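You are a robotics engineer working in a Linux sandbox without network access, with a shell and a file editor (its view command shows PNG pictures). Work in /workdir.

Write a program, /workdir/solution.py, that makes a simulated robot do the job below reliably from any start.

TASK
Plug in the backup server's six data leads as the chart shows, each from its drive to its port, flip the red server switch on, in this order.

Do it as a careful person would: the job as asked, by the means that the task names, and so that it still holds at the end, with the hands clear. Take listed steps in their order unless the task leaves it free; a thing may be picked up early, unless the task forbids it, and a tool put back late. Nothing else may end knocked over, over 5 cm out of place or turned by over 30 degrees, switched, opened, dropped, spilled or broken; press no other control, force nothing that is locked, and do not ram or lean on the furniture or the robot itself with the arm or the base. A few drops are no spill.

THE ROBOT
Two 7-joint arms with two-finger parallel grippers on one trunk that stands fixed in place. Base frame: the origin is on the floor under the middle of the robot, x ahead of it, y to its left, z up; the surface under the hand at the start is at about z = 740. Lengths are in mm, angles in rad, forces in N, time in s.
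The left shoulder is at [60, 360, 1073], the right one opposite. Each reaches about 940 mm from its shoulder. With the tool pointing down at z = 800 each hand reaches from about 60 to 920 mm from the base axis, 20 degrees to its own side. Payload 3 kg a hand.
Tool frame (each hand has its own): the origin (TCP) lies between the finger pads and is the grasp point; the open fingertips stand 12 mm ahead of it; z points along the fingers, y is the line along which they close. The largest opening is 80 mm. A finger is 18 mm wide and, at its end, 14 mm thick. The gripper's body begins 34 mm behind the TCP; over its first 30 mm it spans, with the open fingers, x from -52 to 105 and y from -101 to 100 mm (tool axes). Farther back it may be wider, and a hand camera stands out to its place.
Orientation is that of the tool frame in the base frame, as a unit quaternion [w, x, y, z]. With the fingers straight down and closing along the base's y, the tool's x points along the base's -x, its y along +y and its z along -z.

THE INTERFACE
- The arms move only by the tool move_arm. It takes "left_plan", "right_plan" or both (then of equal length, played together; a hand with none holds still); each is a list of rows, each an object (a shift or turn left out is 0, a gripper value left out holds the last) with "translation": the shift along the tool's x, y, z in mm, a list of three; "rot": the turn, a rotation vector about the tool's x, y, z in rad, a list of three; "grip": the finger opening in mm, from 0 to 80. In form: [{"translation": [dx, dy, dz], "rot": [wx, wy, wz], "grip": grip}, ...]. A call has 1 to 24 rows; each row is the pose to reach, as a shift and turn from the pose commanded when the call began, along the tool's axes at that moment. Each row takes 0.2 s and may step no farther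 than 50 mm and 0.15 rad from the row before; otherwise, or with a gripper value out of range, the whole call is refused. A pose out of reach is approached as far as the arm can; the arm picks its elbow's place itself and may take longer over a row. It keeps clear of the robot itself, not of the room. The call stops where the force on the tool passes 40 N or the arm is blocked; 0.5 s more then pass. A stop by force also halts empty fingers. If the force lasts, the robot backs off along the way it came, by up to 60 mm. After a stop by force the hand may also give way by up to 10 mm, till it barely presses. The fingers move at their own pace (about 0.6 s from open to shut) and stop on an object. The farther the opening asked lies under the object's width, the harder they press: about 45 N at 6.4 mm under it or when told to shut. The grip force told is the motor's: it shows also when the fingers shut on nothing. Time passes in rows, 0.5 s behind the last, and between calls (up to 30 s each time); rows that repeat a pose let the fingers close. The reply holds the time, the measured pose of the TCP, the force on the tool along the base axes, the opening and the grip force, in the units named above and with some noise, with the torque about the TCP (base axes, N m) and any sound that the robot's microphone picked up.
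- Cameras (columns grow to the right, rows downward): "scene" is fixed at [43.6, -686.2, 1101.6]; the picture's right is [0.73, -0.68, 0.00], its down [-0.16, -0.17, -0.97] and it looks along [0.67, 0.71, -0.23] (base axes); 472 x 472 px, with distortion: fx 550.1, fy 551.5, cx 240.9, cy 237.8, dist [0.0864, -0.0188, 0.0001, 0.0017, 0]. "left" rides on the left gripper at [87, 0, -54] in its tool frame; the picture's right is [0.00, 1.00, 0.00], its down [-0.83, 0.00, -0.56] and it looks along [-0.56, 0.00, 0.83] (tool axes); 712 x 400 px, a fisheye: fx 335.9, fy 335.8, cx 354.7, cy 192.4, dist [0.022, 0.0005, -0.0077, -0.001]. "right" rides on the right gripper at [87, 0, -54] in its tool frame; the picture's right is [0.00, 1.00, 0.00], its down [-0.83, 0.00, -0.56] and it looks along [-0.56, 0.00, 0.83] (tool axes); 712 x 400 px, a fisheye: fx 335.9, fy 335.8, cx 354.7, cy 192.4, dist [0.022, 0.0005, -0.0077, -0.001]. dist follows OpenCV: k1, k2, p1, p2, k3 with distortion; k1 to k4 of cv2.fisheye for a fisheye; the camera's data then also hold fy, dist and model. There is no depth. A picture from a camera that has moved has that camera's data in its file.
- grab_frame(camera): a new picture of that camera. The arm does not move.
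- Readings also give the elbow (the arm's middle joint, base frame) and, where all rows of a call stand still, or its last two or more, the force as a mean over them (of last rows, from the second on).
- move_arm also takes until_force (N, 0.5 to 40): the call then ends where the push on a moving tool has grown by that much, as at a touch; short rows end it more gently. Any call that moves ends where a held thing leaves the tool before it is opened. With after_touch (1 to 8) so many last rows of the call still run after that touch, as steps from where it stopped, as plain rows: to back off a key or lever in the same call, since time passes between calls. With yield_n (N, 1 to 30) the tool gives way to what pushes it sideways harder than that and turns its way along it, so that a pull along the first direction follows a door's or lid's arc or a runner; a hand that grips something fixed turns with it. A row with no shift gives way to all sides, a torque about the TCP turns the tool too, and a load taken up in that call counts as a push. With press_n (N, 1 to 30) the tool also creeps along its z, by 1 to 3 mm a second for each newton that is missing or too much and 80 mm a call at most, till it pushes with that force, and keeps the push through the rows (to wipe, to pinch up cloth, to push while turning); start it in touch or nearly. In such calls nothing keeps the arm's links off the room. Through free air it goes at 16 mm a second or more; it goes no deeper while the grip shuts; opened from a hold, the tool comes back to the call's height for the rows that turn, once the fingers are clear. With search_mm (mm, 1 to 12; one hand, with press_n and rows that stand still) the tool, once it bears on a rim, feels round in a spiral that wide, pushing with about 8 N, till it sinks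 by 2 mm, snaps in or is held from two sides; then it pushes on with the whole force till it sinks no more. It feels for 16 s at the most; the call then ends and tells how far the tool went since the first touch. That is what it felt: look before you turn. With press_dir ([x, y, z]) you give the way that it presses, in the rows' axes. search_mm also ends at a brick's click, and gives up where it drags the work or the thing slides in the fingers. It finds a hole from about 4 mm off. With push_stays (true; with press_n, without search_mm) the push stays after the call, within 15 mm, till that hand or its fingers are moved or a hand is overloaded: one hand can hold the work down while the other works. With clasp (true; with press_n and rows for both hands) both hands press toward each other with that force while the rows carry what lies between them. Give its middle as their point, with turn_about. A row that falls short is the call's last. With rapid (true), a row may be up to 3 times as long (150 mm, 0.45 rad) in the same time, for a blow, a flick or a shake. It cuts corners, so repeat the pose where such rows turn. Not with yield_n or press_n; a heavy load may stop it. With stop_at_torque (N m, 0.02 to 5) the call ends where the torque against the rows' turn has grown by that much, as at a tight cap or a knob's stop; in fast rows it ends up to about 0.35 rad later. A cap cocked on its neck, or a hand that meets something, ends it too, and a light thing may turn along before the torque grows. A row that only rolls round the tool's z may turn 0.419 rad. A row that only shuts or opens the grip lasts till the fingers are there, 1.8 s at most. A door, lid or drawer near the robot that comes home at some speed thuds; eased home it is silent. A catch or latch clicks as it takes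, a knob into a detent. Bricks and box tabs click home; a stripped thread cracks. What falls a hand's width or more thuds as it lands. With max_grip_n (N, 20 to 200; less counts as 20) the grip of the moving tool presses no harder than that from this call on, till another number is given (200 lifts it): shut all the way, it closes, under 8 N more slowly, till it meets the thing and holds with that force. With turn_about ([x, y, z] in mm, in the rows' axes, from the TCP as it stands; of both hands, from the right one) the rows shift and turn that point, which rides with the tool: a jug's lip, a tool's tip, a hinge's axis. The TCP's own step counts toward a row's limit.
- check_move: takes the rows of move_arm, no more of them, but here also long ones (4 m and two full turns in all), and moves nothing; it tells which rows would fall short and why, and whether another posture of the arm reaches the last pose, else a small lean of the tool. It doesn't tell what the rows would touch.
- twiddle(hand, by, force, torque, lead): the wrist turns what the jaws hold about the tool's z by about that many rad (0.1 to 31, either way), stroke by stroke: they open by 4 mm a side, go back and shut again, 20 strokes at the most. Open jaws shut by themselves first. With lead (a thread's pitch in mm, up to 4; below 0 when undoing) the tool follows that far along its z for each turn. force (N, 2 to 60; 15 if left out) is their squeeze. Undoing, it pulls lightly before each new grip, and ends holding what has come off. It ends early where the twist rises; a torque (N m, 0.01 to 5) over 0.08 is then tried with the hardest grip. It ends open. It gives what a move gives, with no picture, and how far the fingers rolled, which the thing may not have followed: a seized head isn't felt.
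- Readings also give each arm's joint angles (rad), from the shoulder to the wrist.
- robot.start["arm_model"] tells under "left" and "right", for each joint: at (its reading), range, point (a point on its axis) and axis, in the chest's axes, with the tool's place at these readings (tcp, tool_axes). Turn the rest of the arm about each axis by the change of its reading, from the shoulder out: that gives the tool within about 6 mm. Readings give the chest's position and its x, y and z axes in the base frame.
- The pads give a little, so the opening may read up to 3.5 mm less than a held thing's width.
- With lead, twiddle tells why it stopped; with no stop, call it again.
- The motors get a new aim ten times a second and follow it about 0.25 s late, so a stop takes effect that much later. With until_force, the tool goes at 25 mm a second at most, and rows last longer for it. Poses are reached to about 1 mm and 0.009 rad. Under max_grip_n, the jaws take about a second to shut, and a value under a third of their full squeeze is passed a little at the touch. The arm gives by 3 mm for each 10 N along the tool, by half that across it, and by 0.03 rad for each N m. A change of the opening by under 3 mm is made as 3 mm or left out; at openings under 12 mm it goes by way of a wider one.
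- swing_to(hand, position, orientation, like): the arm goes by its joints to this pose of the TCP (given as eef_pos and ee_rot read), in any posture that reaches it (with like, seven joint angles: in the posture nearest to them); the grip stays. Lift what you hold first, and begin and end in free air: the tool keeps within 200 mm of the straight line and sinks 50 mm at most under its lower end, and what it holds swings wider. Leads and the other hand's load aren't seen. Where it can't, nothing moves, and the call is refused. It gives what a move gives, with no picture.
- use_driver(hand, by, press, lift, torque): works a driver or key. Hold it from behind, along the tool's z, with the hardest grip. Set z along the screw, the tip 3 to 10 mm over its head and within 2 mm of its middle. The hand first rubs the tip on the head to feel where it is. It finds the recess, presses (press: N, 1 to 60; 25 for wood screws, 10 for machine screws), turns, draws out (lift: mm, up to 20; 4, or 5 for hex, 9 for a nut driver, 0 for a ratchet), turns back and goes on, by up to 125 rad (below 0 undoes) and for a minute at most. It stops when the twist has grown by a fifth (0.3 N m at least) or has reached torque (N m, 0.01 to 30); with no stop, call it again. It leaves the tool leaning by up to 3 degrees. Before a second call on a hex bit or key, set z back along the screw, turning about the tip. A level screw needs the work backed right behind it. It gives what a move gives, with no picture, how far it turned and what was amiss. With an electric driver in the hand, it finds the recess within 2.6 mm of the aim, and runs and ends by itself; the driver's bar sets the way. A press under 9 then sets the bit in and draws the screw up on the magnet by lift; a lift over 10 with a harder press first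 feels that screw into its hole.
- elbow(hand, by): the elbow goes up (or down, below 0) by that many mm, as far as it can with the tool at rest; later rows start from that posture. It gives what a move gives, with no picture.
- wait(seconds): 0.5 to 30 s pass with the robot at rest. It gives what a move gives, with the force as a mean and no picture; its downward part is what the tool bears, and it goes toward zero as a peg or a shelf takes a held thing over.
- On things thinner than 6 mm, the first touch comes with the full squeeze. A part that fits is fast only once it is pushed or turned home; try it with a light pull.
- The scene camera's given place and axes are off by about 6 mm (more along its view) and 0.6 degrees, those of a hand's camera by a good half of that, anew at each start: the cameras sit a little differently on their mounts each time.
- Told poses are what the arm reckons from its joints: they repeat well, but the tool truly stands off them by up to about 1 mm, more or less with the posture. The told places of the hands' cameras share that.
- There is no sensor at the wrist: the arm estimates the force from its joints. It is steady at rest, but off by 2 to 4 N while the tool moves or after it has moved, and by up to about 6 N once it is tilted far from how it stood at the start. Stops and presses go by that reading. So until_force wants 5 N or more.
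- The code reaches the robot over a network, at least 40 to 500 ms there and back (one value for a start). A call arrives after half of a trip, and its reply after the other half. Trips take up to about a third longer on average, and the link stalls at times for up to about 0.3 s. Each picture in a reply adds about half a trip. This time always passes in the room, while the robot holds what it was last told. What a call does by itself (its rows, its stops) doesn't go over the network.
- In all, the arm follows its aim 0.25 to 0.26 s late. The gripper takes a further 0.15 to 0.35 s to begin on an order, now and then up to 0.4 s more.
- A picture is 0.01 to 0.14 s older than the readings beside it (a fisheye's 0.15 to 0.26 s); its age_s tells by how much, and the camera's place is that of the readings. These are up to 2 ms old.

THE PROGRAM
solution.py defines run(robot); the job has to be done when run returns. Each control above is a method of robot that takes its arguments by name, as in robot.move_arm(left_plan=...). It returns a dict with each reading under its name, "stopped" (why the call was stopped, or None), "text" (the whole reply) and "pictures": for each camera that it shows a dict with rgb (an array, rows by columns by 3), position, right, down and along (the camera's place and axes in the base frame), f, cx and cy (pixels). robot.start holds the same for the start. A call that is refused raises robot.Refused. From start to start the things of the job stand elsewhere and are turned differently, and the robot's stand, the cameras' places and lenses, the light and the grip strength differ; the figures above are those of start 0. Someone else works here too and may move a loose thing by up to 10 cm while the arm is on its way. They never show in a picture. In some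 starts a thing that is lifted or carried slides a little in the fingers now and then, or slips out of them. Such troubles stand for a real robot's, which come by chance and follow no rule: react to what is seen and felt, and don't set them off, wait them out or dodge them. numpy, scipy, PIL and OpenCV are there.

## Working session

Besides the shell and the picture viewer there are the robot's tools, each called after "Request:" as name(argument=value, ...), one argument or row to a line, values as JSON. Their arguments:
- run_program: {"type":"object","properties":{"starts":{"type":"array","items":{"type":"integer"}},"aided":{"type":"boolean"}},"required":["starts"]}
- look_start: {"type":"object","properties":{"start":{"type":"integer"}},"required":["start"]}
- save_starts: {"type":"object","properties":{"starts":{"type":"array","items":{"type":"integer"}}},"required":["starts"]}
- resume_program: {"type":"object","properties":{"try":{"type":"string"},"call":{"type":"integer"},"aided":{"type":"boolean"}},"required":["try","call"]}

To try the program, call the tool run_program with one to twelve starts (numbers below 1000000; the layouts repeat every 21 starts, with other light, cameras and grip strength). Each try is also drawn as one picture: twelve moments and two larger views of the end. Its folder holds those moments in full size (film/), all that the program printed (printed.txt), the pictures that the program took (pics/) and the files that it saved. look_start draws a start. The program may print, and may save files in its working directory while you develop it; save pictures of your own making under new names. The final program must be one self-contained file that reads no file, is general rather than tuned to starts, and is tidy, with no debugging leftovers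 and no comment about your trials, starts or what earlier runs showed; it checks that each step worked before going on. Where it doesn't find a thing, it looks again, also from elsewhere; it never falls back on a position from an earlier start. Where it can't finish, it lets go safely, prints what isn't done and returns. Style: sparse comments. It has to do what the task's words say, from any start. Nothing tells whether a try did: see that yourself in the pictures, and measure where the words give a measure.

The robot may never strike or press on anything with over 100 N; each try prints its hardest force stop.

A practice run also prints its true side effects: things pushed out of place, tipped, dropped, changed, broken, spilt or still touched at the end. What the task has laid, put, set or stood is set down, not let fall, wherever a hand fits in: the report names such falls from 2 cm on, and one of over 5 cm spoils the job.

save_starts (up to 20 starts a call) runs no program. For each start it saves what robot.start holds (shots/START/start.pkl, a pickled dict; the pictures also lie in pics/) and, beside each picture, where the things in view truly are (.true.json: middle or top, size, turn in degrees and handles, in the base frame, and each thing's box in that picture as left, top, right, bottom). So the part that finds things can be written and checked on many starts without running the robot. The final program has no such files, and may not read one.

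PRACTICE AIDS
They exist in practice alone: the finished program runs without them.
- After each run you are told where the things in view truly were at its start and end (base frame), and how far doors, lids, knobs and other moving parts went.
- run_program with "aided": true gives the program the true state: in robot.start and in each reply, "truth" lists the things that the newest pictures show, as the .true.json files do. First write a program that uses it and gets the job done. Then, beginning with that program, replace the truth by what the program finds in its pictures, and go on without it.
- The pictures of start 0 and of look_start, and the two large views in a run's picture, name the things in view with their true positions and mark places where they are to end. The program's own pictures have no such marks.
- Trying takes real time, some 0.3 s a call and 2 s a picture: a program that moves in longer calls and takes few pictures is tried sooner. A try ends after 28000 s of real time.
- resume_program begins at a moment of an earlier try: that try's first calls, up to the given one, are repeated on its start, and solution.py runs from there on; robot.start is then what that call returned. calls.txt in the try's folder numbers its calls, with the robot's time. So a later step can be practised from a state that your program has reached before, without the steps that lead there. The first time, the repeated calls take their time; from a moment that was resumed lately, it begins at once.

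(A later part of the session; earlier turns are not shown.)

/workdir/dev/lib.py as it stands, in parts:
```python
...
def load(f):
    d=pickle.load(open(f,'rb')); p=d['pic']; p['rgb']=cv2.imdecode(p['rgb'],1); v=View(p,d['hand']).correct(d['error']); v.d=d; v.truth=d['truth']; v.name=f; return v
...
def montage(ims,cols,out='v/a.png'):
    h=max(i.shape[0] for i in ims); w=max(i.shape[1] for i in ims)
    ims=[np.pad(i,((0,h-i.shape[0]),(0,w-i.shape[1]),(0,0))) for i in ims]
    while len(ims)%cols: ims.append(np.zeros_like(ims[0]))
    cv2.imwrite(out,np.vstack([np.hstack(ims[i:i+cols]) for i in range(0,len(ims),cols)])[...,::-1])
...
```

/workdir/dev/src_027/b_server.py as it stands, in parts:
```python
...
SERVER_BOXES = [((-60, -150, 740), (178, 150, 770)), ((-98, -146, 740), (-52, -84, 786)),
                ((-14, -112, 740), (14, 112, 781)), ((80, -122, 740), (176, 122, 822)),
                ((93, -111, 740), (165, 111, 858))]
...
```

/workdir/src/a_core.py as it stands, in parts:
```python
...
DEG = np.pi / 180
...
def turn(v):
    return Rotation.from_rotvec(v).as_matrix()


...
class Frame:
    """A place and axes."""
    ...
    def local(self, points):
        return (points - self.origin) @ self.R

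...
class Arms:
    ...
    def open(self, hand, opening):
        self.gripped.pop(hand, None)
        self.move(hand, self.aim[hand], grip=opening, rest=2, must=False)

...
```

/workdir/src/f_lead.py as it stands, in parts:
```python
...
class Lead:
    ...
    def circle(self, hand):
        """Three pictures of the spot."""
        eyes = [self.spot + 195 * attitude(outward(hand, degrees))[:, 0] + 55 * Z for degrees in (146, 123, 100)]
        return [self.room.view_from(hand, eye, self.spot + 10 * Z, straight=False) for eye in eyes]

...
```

```bash
cd /workdir; ls runs/028_start13 | head -150 | tr '\n' ' '; cat dev/show.py; cat dev/rec.py
```

```text
001l_survey.pk 002r_survey.pk 003l_survey.pk 004l_survey.pk 005l_survey.pk 006l_survey.pk 007l_survey.pk 008r_survey.pk 009r_survey.pk 010r_survey.pk 011r_survey.pk 012r_survey.pk 013l_gsearch.pk 014r_gsearch.pk 015l_gpick.pk 016r_ghanging.pk 017r_ghanging.pk 018r_ghanging.pk 019r_ghanging.pk 020r_ghanging.pk 021r_ghanging.pk 022r_gcatch.pk 023r_gbetween_fingers.pk 024r_ginspect.pk 025l_ghanging.pk 026l_ghanging.pk 027l_ghanging.pk 028l_ghanging.pk 029l_ghanging.pk 030l_ghanging.pk 031l_gcatch.pk 032l_gbetween_fingers.pk 033l_ginspect.pk 034l_gto_drive.pk 035r_gto_drive.pk 036l_ginspect.pk 037r_gto_port.pk 038r_ginspect.pk 039l_bsearch.pk 040r_bsearch.pk 041r_bpick.pk 042l_bhanging.pk 043l_bhanging.pk 044l_bhanging.pk 045l_bhanging.pk 046l_bhanging.pk 047l_bhanging.pk 048l_bcatch.pk 049l_bbetween_fingers.pk 050l_binspect.pk 051r_bhanging.pk 052r_bhanging.pk 053r_bhanging.pk 054r_bhanging.pk 055r_bhanging.pk 056r_bhanging.pk 057r_bcatch.pk 058r_bbetween_fingers.pk 059r_binspect.pk 060l_bto_drive.pk 061r_bto_drive.pk 062r_binspect.pk 063l_bto_port.pk 064l_binspect.pk 065l_ysearch.pk 066r_ysearch.pk 067r_ypick.pk 068l_yhanging.pk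 069l_yhanging.pk 070l_yhanging.pk 071l_yhanging.pk 072l_yhanging.pk 073l_yhanging.pk 074l_ycatch.pk 075l_ybetween_fingers.pk 076l_yinspect.pk 077r_yhanging.pk 078r_yhanging.pk 079r_yhanging.pk 080r_yhanging.pk 081r_yhanging.pk 082r_yhanging.pk 083r_ycatch.pk 084r_ybetween_fingers.pk 085r_yinspect.pk 086l_yto_drive.pk 087r_yto_drive.pk 088l_yinspect.pk 089l_yinspect.pk 090r_yto_port.pk 091r_yinspect.pk 092r_yinspect.pk 093l_rsearch.pk 094r_rsearch.pk 095l_rpick.pk 096r_rhanging.pk 097r_rhanging.pk 098r_rhanging.pk 099r_rhanging.pk 100r_rhanging.pk 101r_rhanging.pk 102r_rhanging.pk 103r_rhanging.pk 104r_rhanging.pk 105r_rhanging.pk 106r_rhanging.pk 107r_rhanging.pk 108r_rhanging.pk 109r_rhanging.pk 110r_rhanging.pk 111r_rhanging.pk 112r_rhanging.pk 113r_rhanging.pk 114r_rhanging.pk 115r_rhanging.pk 116r_rhanging.pk 117r_rhanging.pk 118r_rhanging.pk 119r_rhanging.pk 120r_rhanging.pk 121r_rhanging.pk 122r_rhanging.pk 123r_rhanging.pk 124r_rhanging.pk 125r_rhanging.pk 126r_rhanging.pk 127r_rhanging.pk 128r_rhanging.pk 129r_rhanging.pk 130r_rhanging.pk 131r_rhanging.pk 132r_rhanging.pk 133r_rhanging.pk 134r_rhanging.pk 135r_rhanging.pk 136r_rhanging.pk 137r_rhanging.pk 138r_rhanging.pk 139r_rhanging.pk 140r_rhanging.pk 141r_rhanging.pk 142r_rhanging.pk 143r_rhanging.pk 144r_rhanging.pk 145r_rhanging.pk 146r_rhanging.pk 147r_rhanging.pk 148r_rhanging.pk 149r_rhanging.pk 150r_rhanging.pk exec(open('/workdir/dev/lib.py').read())
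cols,s=int(sys.argv[1]),float(sys.argv[2])
montage([shown(load(f),s) for f in sys.argv[3:]],cols)
import pickle as _pk, time as _time, traceback as _tb
np.set_printoptions(precision=1,suppress=True,linewidth=200)
_n=[0]; TAG=['']; TRUTH=[None]; COL=['']; LAST=[None]
CAP=[2400]
_log=open('log.txt','w',buffering=1)
def note(*a): _log.write('   # '+' '.join(map(str,a))+'\n')
def _look(self,hand):
    r=self.robot.grab_frame(camera=hand); p=dict(r['pictures'][hand]); v=View(p,hand).correct(self.error[hand])
    p['rgb']=cv2.imencode('.png',v.rgb)[1]; _n[0]+=1; TRUTH[0]=v.truth=r.get('truth'); v.name=f'{_n[0]:03d}{hand[0]}_{COL[0][:1]}{TAG[0]}'
    L=LAST[0]; held={h:(f.origin,f.R) for h,f in L.held.items()} if L else {}
    _pk.dump(dict(pic=p,hand=hand,error=self.error[hand],truth=v.truth,poses={h:self.pose(h) for h in HANDS},widths={h:self.width(h) for h in HANDS},time=self.read['time'],colour=COL[0],held=held,spot=L.spot if L else None,wide={h:e.wide for h,e in L.ends.items()} if L else None),open(v.name+'.pk','wb'))
    return v
Arms.look=_look
def things(name): return [t for t in TRUTH[0] or [] if t['name']==name]
def versus(plug):
    ts=things(COL[0]+' plug')
    if not ts: return 'no truth'
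    c=plug(0.5*Z); t=min(ts,key=lambda t:np.linalg.norm(t['centre']-c)); w=plug.R[:,0]
    return f"d{(c-t['centre']).round(1)} yaw{wrap(np.arctan2(w[1],w[0])-t['yaw']*DEG,np.pi)/DEG:.0f} tilt{np.arccos(np.clip(-plug.R[2,2],-1,1))/DEG:.0f}/{t['tilt']}"
_call=Arms.call; _calls=[0]
def _logged(self,name,**a):
    if self.read['time']>CAP[0]: raise KeyError('dev cap')
    try: return _call(self,name,**a)
    finally:
        r=self.read; hs=[h for h in HANDS if h+'_plan' in a or a.get('hand')==h]
        extra=[l for l in r['text'].split('\n') if not l.startswith(('left_','right_','chest','time','left joints','right joints'))]
        for h in hs or ['']:
            if h:
                p,R=self.pose(h)
                _log.write(f"{r['time']:6.1f} {COL[0][:1]}{TAG[0]} {name[:4]} {h[0]} p{p.round().astype(int)} hd{heading_of(R)/DEG:.0f} ln{np.arccos(np.clip(-R[2,2],-1,1))/DEG:.0f} w{self.width(h)} F{np.round(r[h+'_wrist_force']).astype(int)} el{np.round(r[h+'_elbow']).astype(int)} q{np.round(r[h+'_joint angles'],1)} {' | '.join(extra)}\n")
            else: _log.write(f"{r['time']:6.1f} {TAG[0]} {name} {' | '.join(extra)}\n")
Arms.call=_logged
def _tagged(cls,name):
    f=getattr(cls,name)
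    def g(self,*a,**k):
        old=TAG[0]; TAG[0]=name
        if cls is Lead: COL[0]=self.colour; LAST[0]=self
        if name=='leave' and a[0]==self.driver and not self.drive.wide:
            self.arms.look(self.porter); cv2.imwrite(f'{_n[0]:03d}_scene.png',self.arms.robot.grab_frame(camera='scene')['pictures']['scene']['rgb'][...,::-1])
        if name=='connect': note('LEAD',self.colour)
        try:
            r=f(self,*a,**k)
            if name=='hanging': note('HANG',_n[0],(r[0].origin-self.spot).round(),versus(r[0]),'bend',r[1].round())
            if name=='inspect':
                h=a[0]; off=self.ends[h].grip.inner(self.held[h]); note('HELD',_n[0],h,'off',off.origin.round(1),'lean',round(np.arctan2(self.held[h].R[0,2],self.held[h].R[2,2])/DEG),'w',self.arms.width(h),self.ready(h),versus(self.arms.tool_of(r).carry(self.held[h])))
            if name=='twist_for': note('TWIST',round(r/DEG))
            if name=='between_fingers': note('AROUND',_n[0],'moved',(grip_axes(self.arms.aim[a[0]][1],self.ends[a[0]].grip)@(r.origin-a[1].origin)).round(1),versus(r))
            if name=='press': note('PRESS',a[0],{x:round(y,2) for x,y in k.items()},r,'depth',round(self.depth(a[0]),1))
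            if name=='on_table': note('TABLE',_n[0],[(round(float(s),2),p.origin[:2].round().tolist(),versus(p)) for s,p in r[:3]])
            if name=='port_offset': note('PORT',r.round(1))
            if name=='shown': note('SHOWN',self.colour,a[0].socket,r)
            if name=='survey':
                _pk.dump(dict(server=(self.server.origin,self.server.R),chart=(self.chart.origin,self.chart.R),error=self.arms.error,mount=self.arms.mount,rows=r),open('state.pk','wb'))
            return r
        except Setback as e:
            if not hasattr(e,'seen'): e.seen=1; note('SETBACK',name,e)
            raise
        finally: TAG[0]=old
    setattr(cls,name,g)
for _name in [n for n in 'on_table search pick hoist hanging twist_for between_fingers catch inspect let_hang to_drive to_port press port_offset insert rise leave withdraw unplug shown set_down connect'.split() if hasattr(Lead,n)]: _tagged(Lead,_name)
for _name in [n for n in 'survey switch_on overview'.split() if hasattr(Room,n)]: _tagged(Room,_name)
_fit=fit_plug; SH=[None]
_hp=hanging_plug
def hanging_plug(*a):
    r=_hp(*a); note('shares',r[1].round(2).tolist(),versus(r[0])); return r
_reach=Arms.reaches
def _reaches(self,hand,*poses):
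    r=_reach(self,hand,*poses)
    if not r: note('REACH',r,hand,poses[-1][0].round(),self.robot.check_move(**{hand+'_plan':self.rows(hand,poses)})['text'][:400].replace('\n',' | '))
    _calls[0]+=1
    return r
Arms.reaches=_reaches
_follow=Room.follow
def follow(self,views):
    old=Frame(self.server.origin.copy(),self.server.R.copy()); s,n=refit_server(views,old,5); _follow(self,views)
    note('FOLLOW',_n[0],'n',n,'d',(s(DRIVES[2])-old(DRIVES[2])).round(1),(s(PORTS[2])-old(PORTS[2])).round(1),'yaw',round((s.yaw-old.yaw)/DEG,2),'MOVED %s'%(self.server.origin-old.origin).round(1) if (self.server.origin!=old.origin).any() else '')
Room.follow=follow
def restore(robot,run,shot=None,row=None):
    """dev: rebuild the state of an earlier try"""
    d=_pk.load(open(f'/workdir/runs/{run}/state.pk','rb'))
    arms=Arms.__new__(Arms); arms.robot=robot; arms.read=robot.start; arms.aim={h:arms.pose(h) for h in HANDS}; arms.error=d['error']; arms.mount=d['mount']; arms.sounds=[]
    arms.gripped={h:arms.width(h) for h in HANDS if 1<arms.width(h)<19}
    room=Room.__new__(Room); room.arms=arms; room.server=Frame(*d['server']); room.chart=Frame(*d['chart']); room.rows=d['rows']
    _pk.dump(d,open('state.pk','wb'))
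    if shot is None: return room,None
    import glob; s=_pk.load(open(glob.glob(f'/workdir/runs/{run}/{shot:03d}*.pk')[0],'rb'))
    lead=Lead(room,*[r for r in d['rows'] if r[0]==s['colour']][0]); lead.held={h:Frame(*f) for h,f in s['held'].items()}; LAST[0]=lead; COL[0]=lead.colour
    return room,lead
```

```bash
cd /workdir; R=runs/028_start13; python3 dev/show.py 2 1.0 $R/093l* $R/095l* $R/096r* $R/098r*; ls $R | grep -v pk; ls $R/film
```

```text
calls.txt
film
film.png
log.txt
pics
printed.txt
solution.py
00_0s.png
01_46s.png
02_120s.png
03_201s.png
04_390s.png
05_600s.png
06_825s.png
07_1018s.png
08_1395s.png
09_1719s.png
10_2226s.png
11_2403s.png
```

View /workdir/v/a.png

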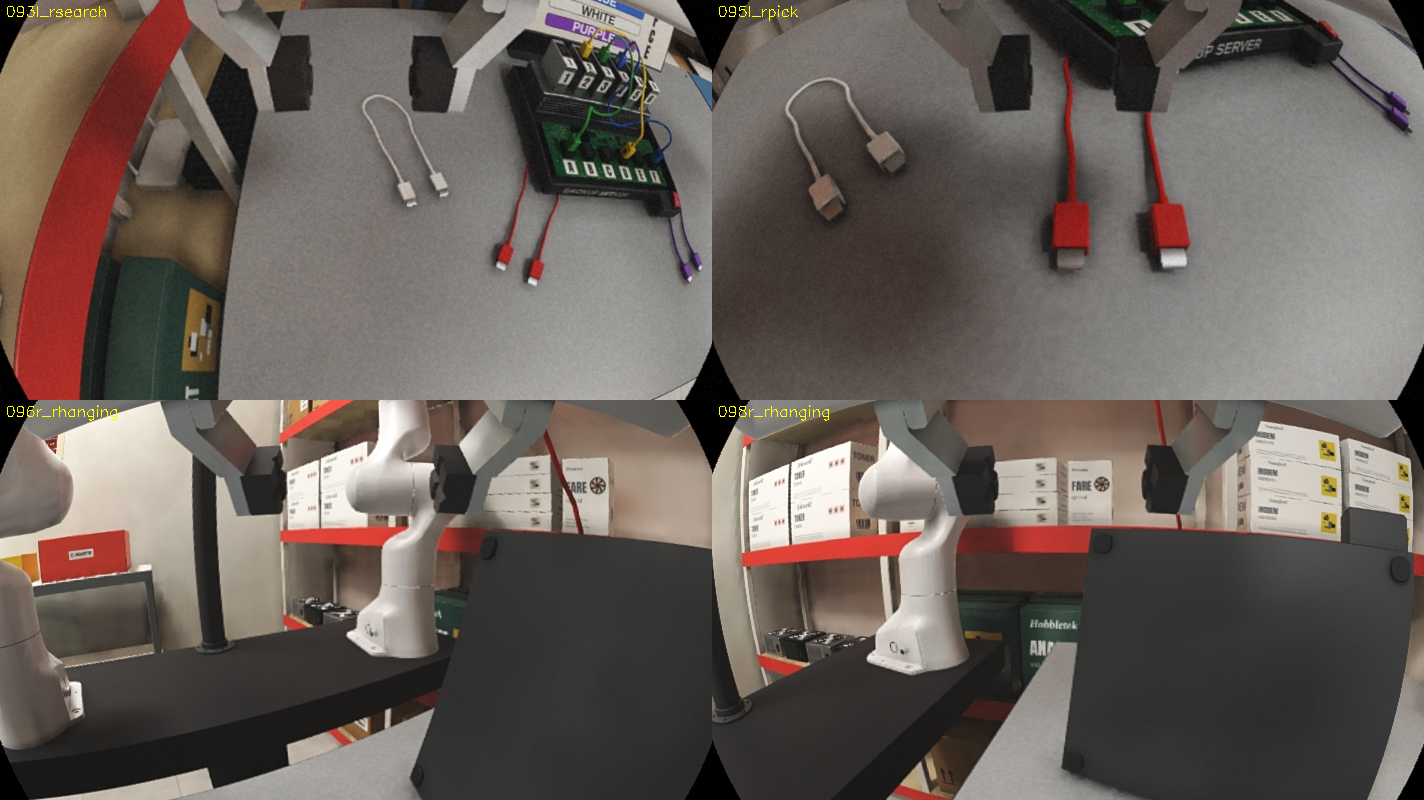

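```bash
cd /workdir; R=runs/028_start13; python3 dev/show.py 2 1.0 $R/001l* $R/002r* $R/003l* $R/005l* $R/008r* $R/010r*; ls shots | tr '\n' ' '; cat dev/lib.py | head -60
```

```text
0 1 10 11 12 13 14 15 16 17 18 19 2 3 4 5 6 7 8 9 import glob,pickle,time,sys,os
exec(''.join(open(f).read() for f in sorted(glob.glob('/workdir/src/*.py'))))
np.set_printoptions(precision=2,suppress=True,linewidth=170)
def old(f,h=None): return View(pickle.load(open(f,'rb'))['pic'],h)

def load(f):
    d=pickle.load(open(f,'rb')); p=d['pic']; p['rgb']=cv2.imdecode(p['rgb'],1); v=View(p,d['hand']).correct(d['error']); v.d=d; v.truth=d['truth']; v.name=f; return v
def state(run):
    d=pickle.load(open(run+'/state.pk','rb')); return Frame(*d['server']),Frame(*d['chart']),d
def montage(ims,cols,out='v/a.png'):
    h=max(i.shape[0] for i in ims); w=max(i.shape[1] for i in ims)
    ims=[np.pad(i,((0,h-i.shape[0]),(0,w-i.shape[1]),(0,0))) for i in ims]
    while len(ims)%cols: ims.append(np.zeros_like(ims[0]))
    cv2.imwrite(out,np.vstack([np.hstack(ims[i:i+cols]) for i in range(0,len(ims),cols)])[...,::-1])
def shown(v,s=1):
    im=cv2.resize(np.ascontiguousarray(v.rgb[::-1,::-1]),None,fx=s,fy=s,interpolation=cv2.INTER_AREA); cv2.putText(im,v.name.split('/')[-1][:-3],(5,16),0,0.5,(255,255,0),1); return im
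def draw(v,plug,half=60,s=3,img=None,col=(255,0,255)):
    c=v.project(plug.origin); x0,y0=np.clip((c-half).astype(int),0,np.array(v.rgb.shape[1::-1])-2*half)
    src=v.rgb if img is None else np.repeat((img*255).astype(np.uint8)[...,None],3,2)
    im=cv2.resize(src[y0:y0+2*half,x0:x0+2*half],None,fx=s,fy=s,interpolation=cv2.INTER_CUBIC)
    for p in v.project(plug_outline(v,plug,True)[0]): cv2.circle(im,tuple((((p-[x0,y0])+.5)*s-.5).round().astype(int).tolist()),1,col,-1)
    return np.ascontiguousarray(im[::-1,::-1])
def versus(plug,truth,colour):
    ts=[t for t in truth or [] if t['name']==colour+' plug']
    if not ts: return 'no truth'
    c=plug(0.5*Z); t=min(ts,key=lambda t:np.linalg.norm(t['centre']-c)); w=plug.R[:,0]
    return f"d{(c-t['centre']).round(1)} yaw{wrap(np.arctan2(w[1],w[0])-t['yaw']*DEG,np.pi)/DEG:.0f} tilt{np.arccos(-plug.R[2,2])/DEG:.0f}/{t['tilt']}"
```

View /workdir/v/a.png

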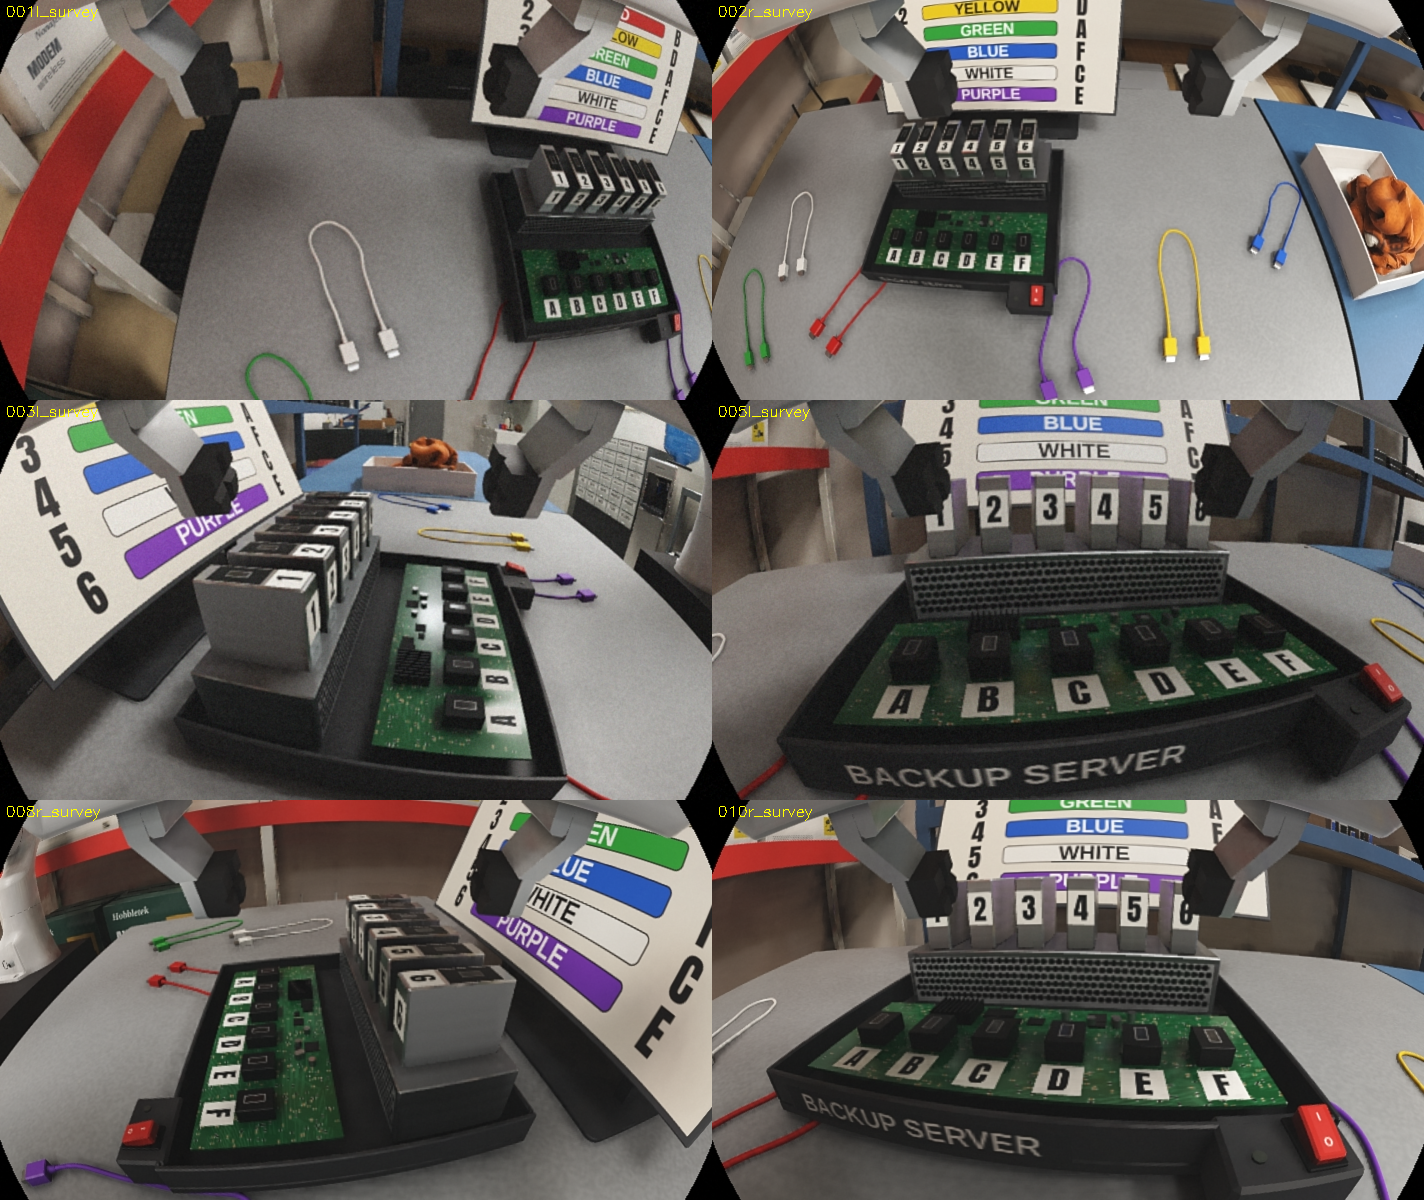

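```bash
cd /workdir; ls shots/13 shots/13/pics; python3 - <<'E'
import json,glob
f=sorted(glob.glob('shots/13/**/*.true.json',recursive=True))
for g in f:
    d=json.load(open(g)); print(g)
    for t in (d if isinstance(d,list) else d.get('things',d)): print('  ',t)
E
grep -n "SERVER_BOXES\|^PORTS\|^DRIVES\|^ROCKER" src/b_server.py
```

```text
shots/13:
pics
start.pkl

shots/13/pics:
000_left.json
000_left.png
000_left.true.json
000_right.json
000_right.png
000_right.true.json
000_scene.json
000_scene.png
000_scene.true.json
shots/13/pics/000_left.true.json
   {'name': 'red data lead', 'centre': [602.0, 91.0, 743.0], 'corners': [[537.0, 154.0, 746.0], [514.0, 112.0, 746.0], [653.0, 45.0, 742.0], [668.0, 83.0, 742.0]], 'top_z': 746.0, 'box': [171, -30, 249, 104]}
   {'name': 'red plug', 'centre': [519.0, 163.0, 746.0], 'size': [17.0, 12.0, 41.0], 'yaw': -119.0, 'tilt': 90, 'foot_top_z': [740.0, 752.0], 'box': [239, -44, 266, -7]}
   {'name': 'red plug', 'centre': [496.0, 121.0, 746.0], 'size': [17.0, 12.0, 41.0], 'yaw': -119.0, 'tilt': 90, 'foot_top_z': [740.0, 752.0], 'box': [203, -59, 231, -21]}
   {'name': 'yellow data lead', 'centre': [623.0, -396.0, 743.0], 'corners': [[538.0, -367.0, 746.0], [535.0, -415.0, 746.0], [694.0, -414.0, 742.0], [696.0, -385.0, 742.0]], 'top_z': 746.0, 'box': [-29, 46, 29, 152]}
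   {'name': 'yellow plug', 'centre': [518.0, -366.0, 746.0], 'size': [17.0, 12.0, 41.0], 'yaw': -93.0, 'tilt': 90, 'foot_top_z': [740.0, 752.0], 'box': [-17, 37, 2, 70]}
   {'name': 'yellow plug', 'centre': [515.0, -414.0, 746.0], 'size': [17.0, 12.0, 41.0], 'yaw': -93.0, 'tilt': 90, 'foot_top_z': [740.0, 752.0]}
   {'name': 'green data lead', 'centre': [537.0, 353.0, 743.0], 'corners': [[584.0, 406.0, 742.0], [450.0, 331.0, 746.0], [474.0, 289.0, 746.0], [604.0, 377.0, 742.0]], 'top_z': 746.0, 'box': [364, -91, 469, 48]}
   {'name': 'green plug', 'centre': [433.0, 321.0, 746.0], 'size': [17.0, 12.0, 41.0], 'yaw': -60.0, 'tilt': 90, 'foot_top_z': [740.0, 752.0], 'box': [381, -120, 410, -87]}
   {'name': 'green plug', 'centre': [456.0, 279.0, 746.0], 'size': [17.0, 12.0, 41.0], 'yaw': -60.0, 'tilt': 90, 'foot_top_z': [740.0, 752.0], 'box': [341, -101, 369, -69]}
   {'name': 'blue data lead', 'centre': [739.0, -629.0, 743.0], 'corners': [[686.0, -556.0, 746.0], [656.0, -594.0, 746.0], [777.0, -688.0, 742.0], [802.0, -658.0, 742.0]], 'top_z': 746.0, 'box': [-30, 144, -16, 188]}
   {'name': 'blue plug', 'centre': [670.0, -543.0, 746.0], 'size': [17.0, 12.0, 41.0], 'yaw': -128.0, 'tilt': 90, 'foot_top_z': [740.0, 752.0], 'box': [-28, 128, -18, 147]}
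   {'name': 'blue plug', 'centre': [640.0, -581.0, 746.0], 'size': [17.0, 12.0, 41.0], 'yaw': -128.0, 'tilt': 90, 'foot_top_z': [740.0, 752.0]}
   {'name': 'white data lead', 'centre': [718.0, 298.0, 743.0], 'corners': [[775.0, 341.0, 742.0], [629.0, 294.0, 746.0], [644.0, 248.0, 746.0], [788.0, 308.0, 742.0]], 'top_z': 746.0, 'box': [328, 63, 404, 179]}
   {'name': 'white plug', 'centre': [609.0, 287.0, 746.0], 'size': [17.0, 12.0, 41.0], 'yaw': -72.0, 'tilt': 90, 'foot_top_z': [740.0, 752.0], 'box': [353, 29, 373, 64]}
   {'name': 'white plug', 'centre': [624.0, 242.0, 746.0], 'size': [17.0, 12.0, 41.0], 'yaw': -72.0, 'tilt': 90, 'foot_top_z': [740.0, 752.0], 'box': [313, 41, 335, 76]}
   {'name': 'purple data lead', 'centre': [578.0, -228.0, 743.0], 'corners': [[486.0, -199.0, 746.0], [502.0, -245.0, 746.0], [648.0, -253.0, 742.0], [653.0, -225.0, 742.0]], 'top_z': 746.0, 'box': [3, -2, 61, 116]}
shots/13/pics/000_right.true.json
   {'name': 'red data lead', 'centre': [602.0, 91.0, 743.0], 'corners': [[537.0, 154.0, 746.0], [514.0, 112.0, 746.0], [653.0, 45.0, 742.0], [668.0, 83.0, 742.0]], 'top_z': 746.0, 'box': [531, 55, 606, 137]}
   {'name': 'red plug', 'centre': [519.0, 163.0, 746.0], 'size': [17.0, 12.0, 41.0], 'yaw': -119.0, 'tilt': 90, 'foot_top_z': [740.0, 752.0], 'box': [596, 57, 619, 87]}
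   {'name': 'red plug', 'centre': [496.0, 121.0, 746.0], 'size': [17.0, 12.0, 41.0], 'yaw': -119.0, 'tilt': 90, 'foot_top_z': [740.0, 752.0], 'box': [577, 38, 603, 69]}
   {'name': 'yellow data lead', 'centre': [623.0, -396.0, 743.0], 'corners': [[538.0, -367.0, 746.0], [535.0, -415.0, 746.0], [694.0, -414.0, 742.0], [696.0, -385.0, 742.0]], 'top_z': 746.0, 'box': [216, 65, 269, 171]}
   {'name': 'yellow plug', 'centre': [518.0, -366.0, 746.0], 'size': [17.0, 12.0, 41.0], 'yaw': -93.0, 'tilt': 90, 'foot_top_z': [740.0, 752.0], 'box': [245, 37, 263, 68]}
   {'name': 'yellow plug', 'centre': [515.0, -414.0, 746.0], 'size': [17.0, 12.0, 41.0], 'yaw': -93.0, 'tilt': 90, 'foot_top_z': [740.0, 752.0], 'box': [212, 38, 231, 70]}
   {'name': 'green data lead', 'centre': [537.0, 353.0, 743.0], 'corners': [[584.0, 406.0, 742.0], [450.0, 331.0, 746.0], [474.0, 289.0, 746.0], [604.0, 377.0, 742.0]], 'top_z': 746.0, 'box': [646, 40, 690, 135]}
   {'name': 'green plug', 'centre': [433.0, 321.0, 746.0], 'size': [17.0, 12.0, 41.0], 'yaw': -60.0, 'tilt': 90, 'foot_top_z': [740.0, 752.0], 'box': [665, 24, 683, 55]}
   {'name': 'green plug', 'centre': [456.0, 279.0, 746.0], 'size': [17.0, 12.0, 41.0], 'yaw': -60.0, 'tilt': 90, 'foot_top_z': [740.0, 752.0], 'box': [649, 33, 667, 63]}
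   {'name': 'blue data lead', 'centre': [739.0, -629.0, 743.0], 'corners': [[686.0, -556.0, 746.0], [656.0, -594.0, 746.0], [777.0, -688.0, 742.0], [802.0, -658.0, 742.0]], 'top_z': 746.0, 'box': [123, 151, 164, 219]}
   {'name': 'blue plug', 'centre': [670.0, -543.0, 746.0], 'size': [17.0, 12.0, 41.0], 'yaw': -128.0, 'tilt': 90, 'foot_top_z': [740.0, 752.0], 'box': [159, 145, 175, 167]}
   {'name': 'blue plug', 'centre': [640.0, -581.0, 746.0], 'size': [17.0, 12.0, 41.0], 'yaw': -128.0, 'tilt': 90, 'foot_top_z': [740.0, 752.0], 'box': [136, 130, 152, 152]}
   {'name': 'white data lead', 'centre': [718.0, 298.0, 743.0], 'corners': [[775.0, 341.0, 742.0], [629.0, 294.0, 746.0], [644.0, 248.0, 746.0], [788.0, 308.0, 742.0]], 'top_z': 746.0, 'box': [609, 136, 642, 208]}
   {'name': 'white plug', 'centre': [609.0, 287.0, 746.0], 'size': [17.0, 12.0, 41.0], 'yaw': -72.0, 'tilt': 90, 'foot_top_z': [740.0, 752.0], 'box': [634, 116, 647, 140]}
   {'name': 'white plug', 'centre': [624.0, 242.0, 746.0], 'size': [17.0, 12.0, 41.0], 'yaw': -72.0, 'tilt': 90, 'foot_top_z': [740.0, 752.0], 'box': [615, 122, 629, 146]}
   {'name': 'purple data lead', 'centre': [578.0, -228.0, 743.0], 'corners': [[486.0, -199.0, 746.0], [502.0, -245.0, 746.0], [648.0, -253.0, 742.0], [653.0, -225.0, 742.0]], 'top_z': 746.0, 'box': [334, 24, 387, 143]}
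shots/13/pics/000_scene.true.json
   {'name': 'red data lead', 'centre': [602.0, 91.0, 743.0], 'corners': [[537.0, 154.0, 746.0], [514.0, 112.0, 746.0], [653.0, 45.0, 742.0], [668.0, 83.0, 742.0]], 'top_z': 746.0, 'box': [129, 224, 173, 241]}
   {'name': 'red plug', 'centre': [519.0, 163.0, 746.0], 'size': [17.0, 12.0, 41.0], 'yaw': -119.0, 'tilt': 90, 'foot_top_z': [740.0, 752.0], 'box': [113, 227, 129, 234]}
   {'name': 'red plug', 'centre': [496.0, 121.0, 746.0], 'size': [17.0, 12.0, 41.0], 'yaw': -119.0, 'tilt': 90, 'foot_top_z': [740.0, 752.0], 'box': [113, 238, 129, 246]}
   {'name': 'yellow data lead', 'centre': [623.0, -396.0, 743.0], 'corners': [[538.0, -367.0, 746.0], [535.0, -415.0, 746.0], [694.0, -414.0, 742.0], [696.0, -385.0, 742.0]], 'top_z': 746.0, 'box': [259, 316, 328, 367]}
   {'name': 'yellow plug', 'centre': [518.0, -366.0, 746.0], 'size': [17.0, 12.0, 41.0], 'yaw': -93.0, 'tilt': 90, 'foot_top_z': [740.0, 752.0], 'box': [242, 348, 259, 363]}
   {'name': 'yellow plug', 'centre': [515.0, -414.0, 746.0], 'size': [17.0, 12.0, 41.0], 'yaw': -93.0, 'tilt': 90, 'foot_top_z': [740.0, 752.0], 'box': [256, 364, 275, 380]}
   {'name': 'green data lead', 'centre': [537.0, 353.0, 743.0], 'corners': [[584.0, 406.0, 742.0], [450.0, 331.0, 746.0], [474.0, 289.0, 746.0], [604.0, 377.0, 742.0]], 'top_z': 746.0, 'box': [69, 183, 112, 215]}
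   {'name': 'green plug', 'centre': [433.0, 321.0, 746.0], 'size': [17.0, 12.0, 41.0], 'yaw': -60.0, 'tilt': 90, 'foot_top_z': [740.0, 752.0], 'box': [58, 211, 70, 221]}
   {'name': 'green plug', 'centre': [456.0, 279.0, 746.0], 'size': [17.0, 12.0, 41.0], 'yaw': -60.0, 'tilt': 90, 'foot_top_z': [740.0, 752.0], 'box': [73, 214, 85, 225]}
   {'name': 'blue data lead', 'centre': [739.0, -629.0, 743.0], 'corners': [[686.0, -556.0, 746.0], [656.0, -594.0, 746.0], [777.0, -688.0, 742.0], [802.0, -658.0, 742.0]], 'top_z': 746.0, 'box': [380, 366, 471, 397]}
   {'name': 'blue plug', 'centre': [670.0, -543.0, 746.0], 'size': [17.0, 12.0, 41.0], 'yaw': -128.0, 'tilt': 90, 'foot_top_z': [740.0, 752.0], 'box': [358, 366, 381, 377]}
   {'name': 'blue plug', 'centre': [640.0, -581.0, 746.0], 'size': [17.0, 12.0, 41.0], 'yaw': -128.0, 'tilt': 90, 'foot_top_z': [740.0, 752.0], 'box': [364, 387, 387, 399]}
   {'name': 'white data lead', 'centre': [718.0, 298.0, 743.0], 'corners': [[775.0, 341.0, 742.0], [629.0, 294.0, 746.0], [644.0, 248.0, 746.0], [788.0, 308.0, 742.0]], 'top_z': 746.0, 'box': [132, 171, 175, 199]}
   {'name': 'white plug', 'centre': [609.0, 287.0, 746.0], 'size': [17.0, 12.0, 41.0], 'yaw': -72.0, 'tilt': 90, 'foot_top_z': [740.0, 752.0], 'box': [121, 193, 132, 202]}
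   {'name': 'white plug', 'centre': [624.0, 242.0, 746.0], 'size': [17.0, 12.0, 41.0], 'yaw': -72.0, 'tilt': 90, 'foot_top_z': [740.0, 752.0], 'box': [133, 198, 145, 207]}
   {'name': 'purple data lead', 'centre': [578.0, -228.0, 743.0], 'corners': [[486.0, -199.0, 746.0], [502.0, -245.0, 746.0], [648.0, -253.0, 742.0], [653.0, -225.0, 742.0]], 'top_z': 746.0, 'box': [190, 286, 262, 324]}
3:PORTS = [np.array([0.0, v, 779.7]) for v in ROW]
4:DRIVES = [np.array([137.9, v, 858.0]) for v in ROW]
5:ROCKER = np.array([-73.5, -124.8, 783.4])
11:SERVER_BOXES = [((-60, -150, 740), (178, 150, 770)), ((-98, -146, 740), (-52, -84, 786)),
```

```bash
cd /workdir; sed -n 1,20p src/b_server.py; cat > dev/t18.py <<'E'
exec(open('/workdir/dev/lib.py').read())
import json
S={0:(638,38,0),1:(622,22,6),2:(614,-72,0),3:(620,-88,-2),4:(584,-88,-12),5:(618,-64,-2),6:(568,-102,6),7:(616,-54,2),8:(488,62,4),9:(658,-84,-14),10:(620,-92,4),11:(512,-8,-4),12:(558,-54,-4),13:(668,-72,-2),14:(670,-108,10),15:(598,-120,-2),16:(556,-78,4),17:(618,-58,6),18:(578,-66,2),19:(628,-68,-6)}
ims=[]
C={'red':(255,0,0),'yellow':(220,200,0),'green':(0,170,0),'blue':(0,80,255),'white':(255,255,255),'purple':(170,0,220)}
for s in range(20):
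    T={}
    for f in glob.glob(f'shots/{s}/pics/*.true.json'):
        for t in json.load(open(f)): T[(t['name'],tuple(t['centre']))]=t
    F=Frame([*S[s][:2],0],turn(Z*S[s][2]*DEG))
    im=np.full((260,470,3),90,np.uint8); P=lambda p:(int(235-p[1]/3),int(260-(p[0]-250)/3))
    for lo,hi in SERVER_BOXES[:2]:
        q=[F(x,y,0) if 0 else F((x,y,0)) for x,y in ((lo[0],lo[1]),(hi[0],lo[1]),(hi[0],hi[1]),(lo[0],hi[1]))]
        cv2.fillPoly(im,[np.array([P(p) for p in q])],(20,20,20))
    for t in T.values():
        c=t['name'].split()[0]
        if c in C and 'corners' in t:
            cv2.polylines(im,[np.array([P(p) for p in t['corners']])],True,C[c],1)
            loc=F.local(np.array(t['corners']))
            ins=[(l[:2].round()) for l in loc if any(lo[0]-5<l[0]<hi[0]+5 and lo[1]-5<l[1]<hi[1]+5 for lo,hi in SERVER_BOXES[:2])]
            if ins: print(s,c,ins, 'all',loc[:,:2].round().tolist())
        elif c in C: cv2.circle(im,P(t['centre']),3,C[c],-1)
    cv2.putText(im,str(s),(5,20),0,0.7,(255,255,0),2); ims.append(np.pad(im,((1,1),(1,1),(0,0))))
montage(ims,4)
E
python3 dev/t18.py
```

```text
# The server's own axes: from the middle of the port row back to the drives, to the left, and up.
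ROW = 100.0 - 40.0 * np.arange(6)
PORTS = [np.array([0.0, v, 779.7]) for v in ROW]
DRIVES = [np.array([137.9, v, 858.0]) for v in ROW]
ROCKER = np.array([-73.5, -124.8, 783.4])
LAMP = np.array([-83.1, -97.4, 774.0])
PORT_LABELS = [(np.array([-29.0, v, 767.7]), 12.3 * X, 11.3 * Y) for v in ROW]
TOP_LABELS = [(np.array([107.4, v, 856.7]), 13.1 * X, 10.8 * Y) for v in ROW]
FRONT_LABELS = [(np.array([94.5, v, 834.4]), 13.3 * Z, 10.4 * Y) for v in ROW]
RIMS = [(slot, 6.9 * X, 3.1 * Y) for slot in PORTS + DRIVES]
SERVER_BOXES = [((-60, -150, 740), (178, 150, 770)), ((-98, -146, 740), (-52, -84, 786)),
                ((-14, -112, 740), (14, 112, 781)), ((80, -122, 740), (176, 122, 822)),
                ((93, -111, 740), (165, 111, 858))]
CHART_LEAN = 22 * DEG
CHART_ROWS = 37.0 * np.arange(5, -1, -1)


def outlines(rectangles, count=4):
    """Points along the rectangles' sides, each with the way inward, the way along and the face's normal."""
    rows = []Traceback (most recent call last):
  File "/workdir/dev/t18.py", line 9, in <module>
    for t in json.load(open(f)): T[(t['name'],tuple(t['centre']))]=t
                                    ~^^^^^^^^
TypeError: string indices must be integers, not 'str'
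```

View /workdir/v/a.png

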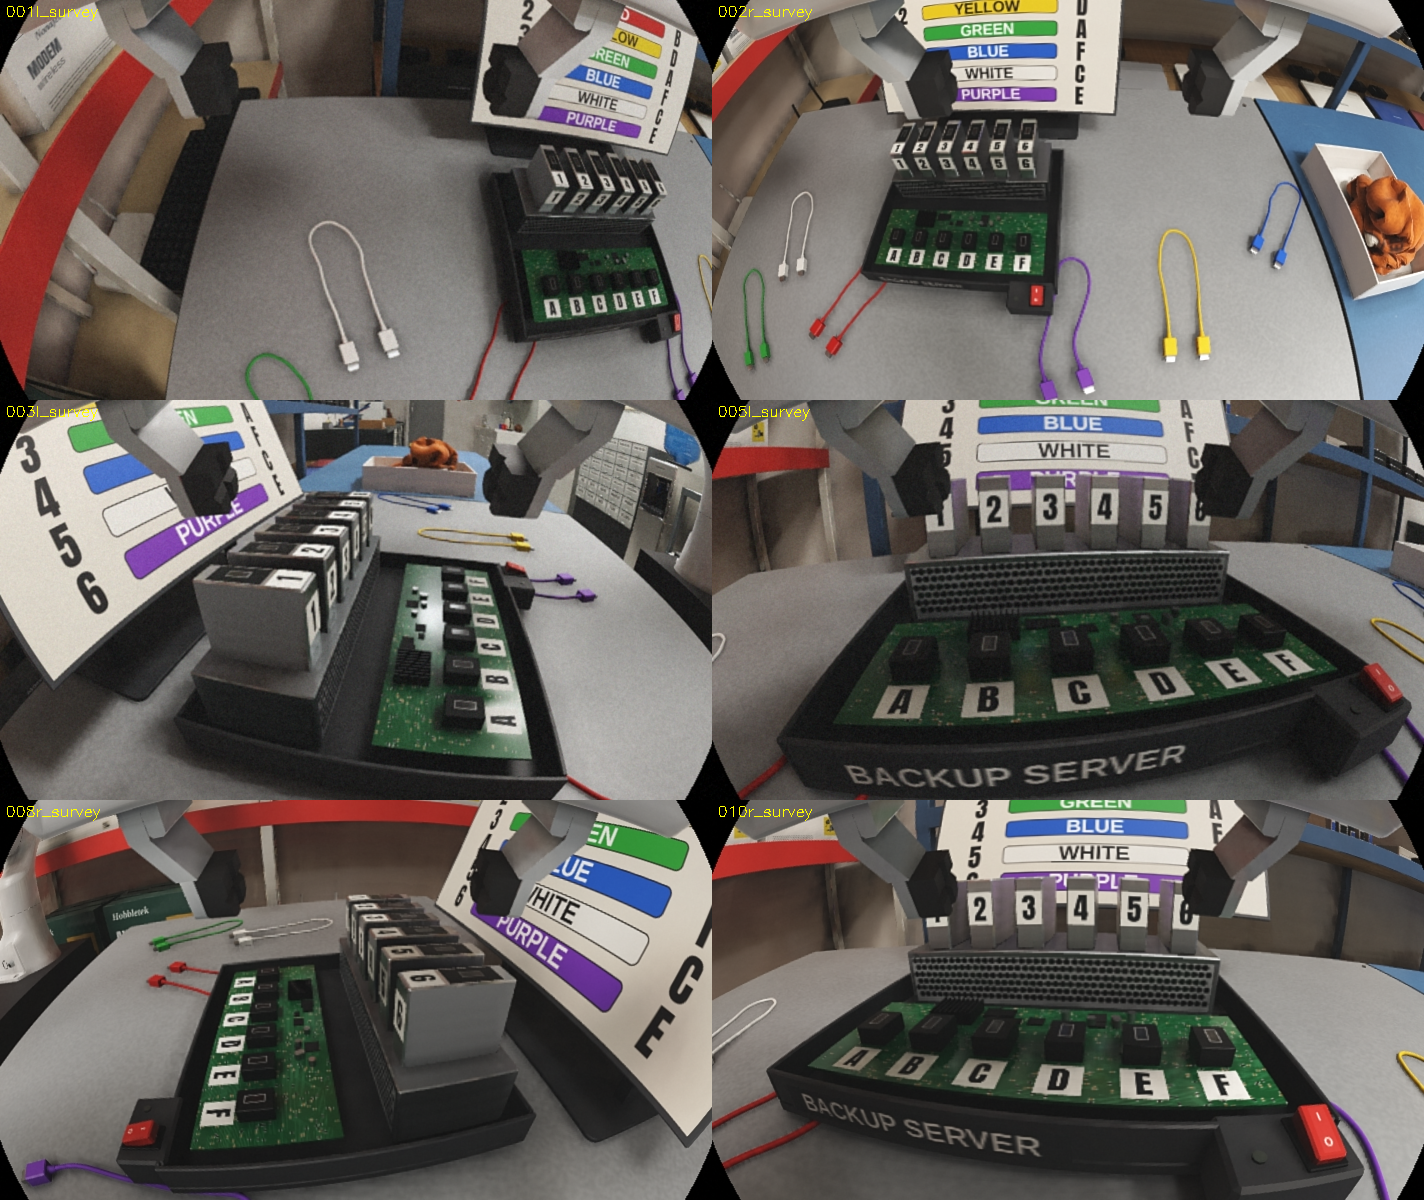

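```bash
cd /workdir; sed -i "s/for t in json.load(open(f)):/for t in json.load(open(f))['things']:/" dev/t18.py; python3 dev/t18.py
```

```text
0 purple [array([ 15., -70.]), array([  14., -103.])] all [[15.0, -70.0], [-144.0, -74.0], [-140.0, -122.0], [14.0, -103.0]]
3 purple [array([ -16., -135.])] all [[-16.0, -135.0], [-153.0, -216.0], [-124.0, -255.0], [1.0, -162.0]]
10 red [array([-5., 90.]), array([  9., 128.])] all [[-124.0, 193.0], [-146.0, 150.0], [-5.0, 90.0], [9.0, 128.0]]
13 red [array([-19., 116.]), array([ -5., 155.])] all [[-139.0, 221.0], [-160.0, 179.0], [-19.0, 116.0], [-5.0, 155.0]]
13 purple [array([ -10., -153.])] all [[-177.0, -133.0], [-160.0, -179.0], [-14.0, -182.0], [-10.0, -153.0]]
15 red [array([-64.,  58.]), array([-46.,  90.])] all [[-175.0, 172.0], [-200.0, 130.0], [-64.0, 58.0], [-46.0, 90.0]]
17 red [array([ 99., 129.])] all [[-0.0, 256.0], [-29.0, 219.0], [99.0, 129.0], [116.0, 164.0]]
17 purple [array([-36., -40.]), array([-24., -67.])] all [[-36.0, -40.0], [-184.0, -98.0], [-165.0, -142.0], [-24.0, -67.0]]
18 purple [array([  82., -116.]), array([  98., -141.])] all [[82.0, -116.0], [-55.0, -196.0], [-28.0, -236.0], [98.0, -141.0]]
```

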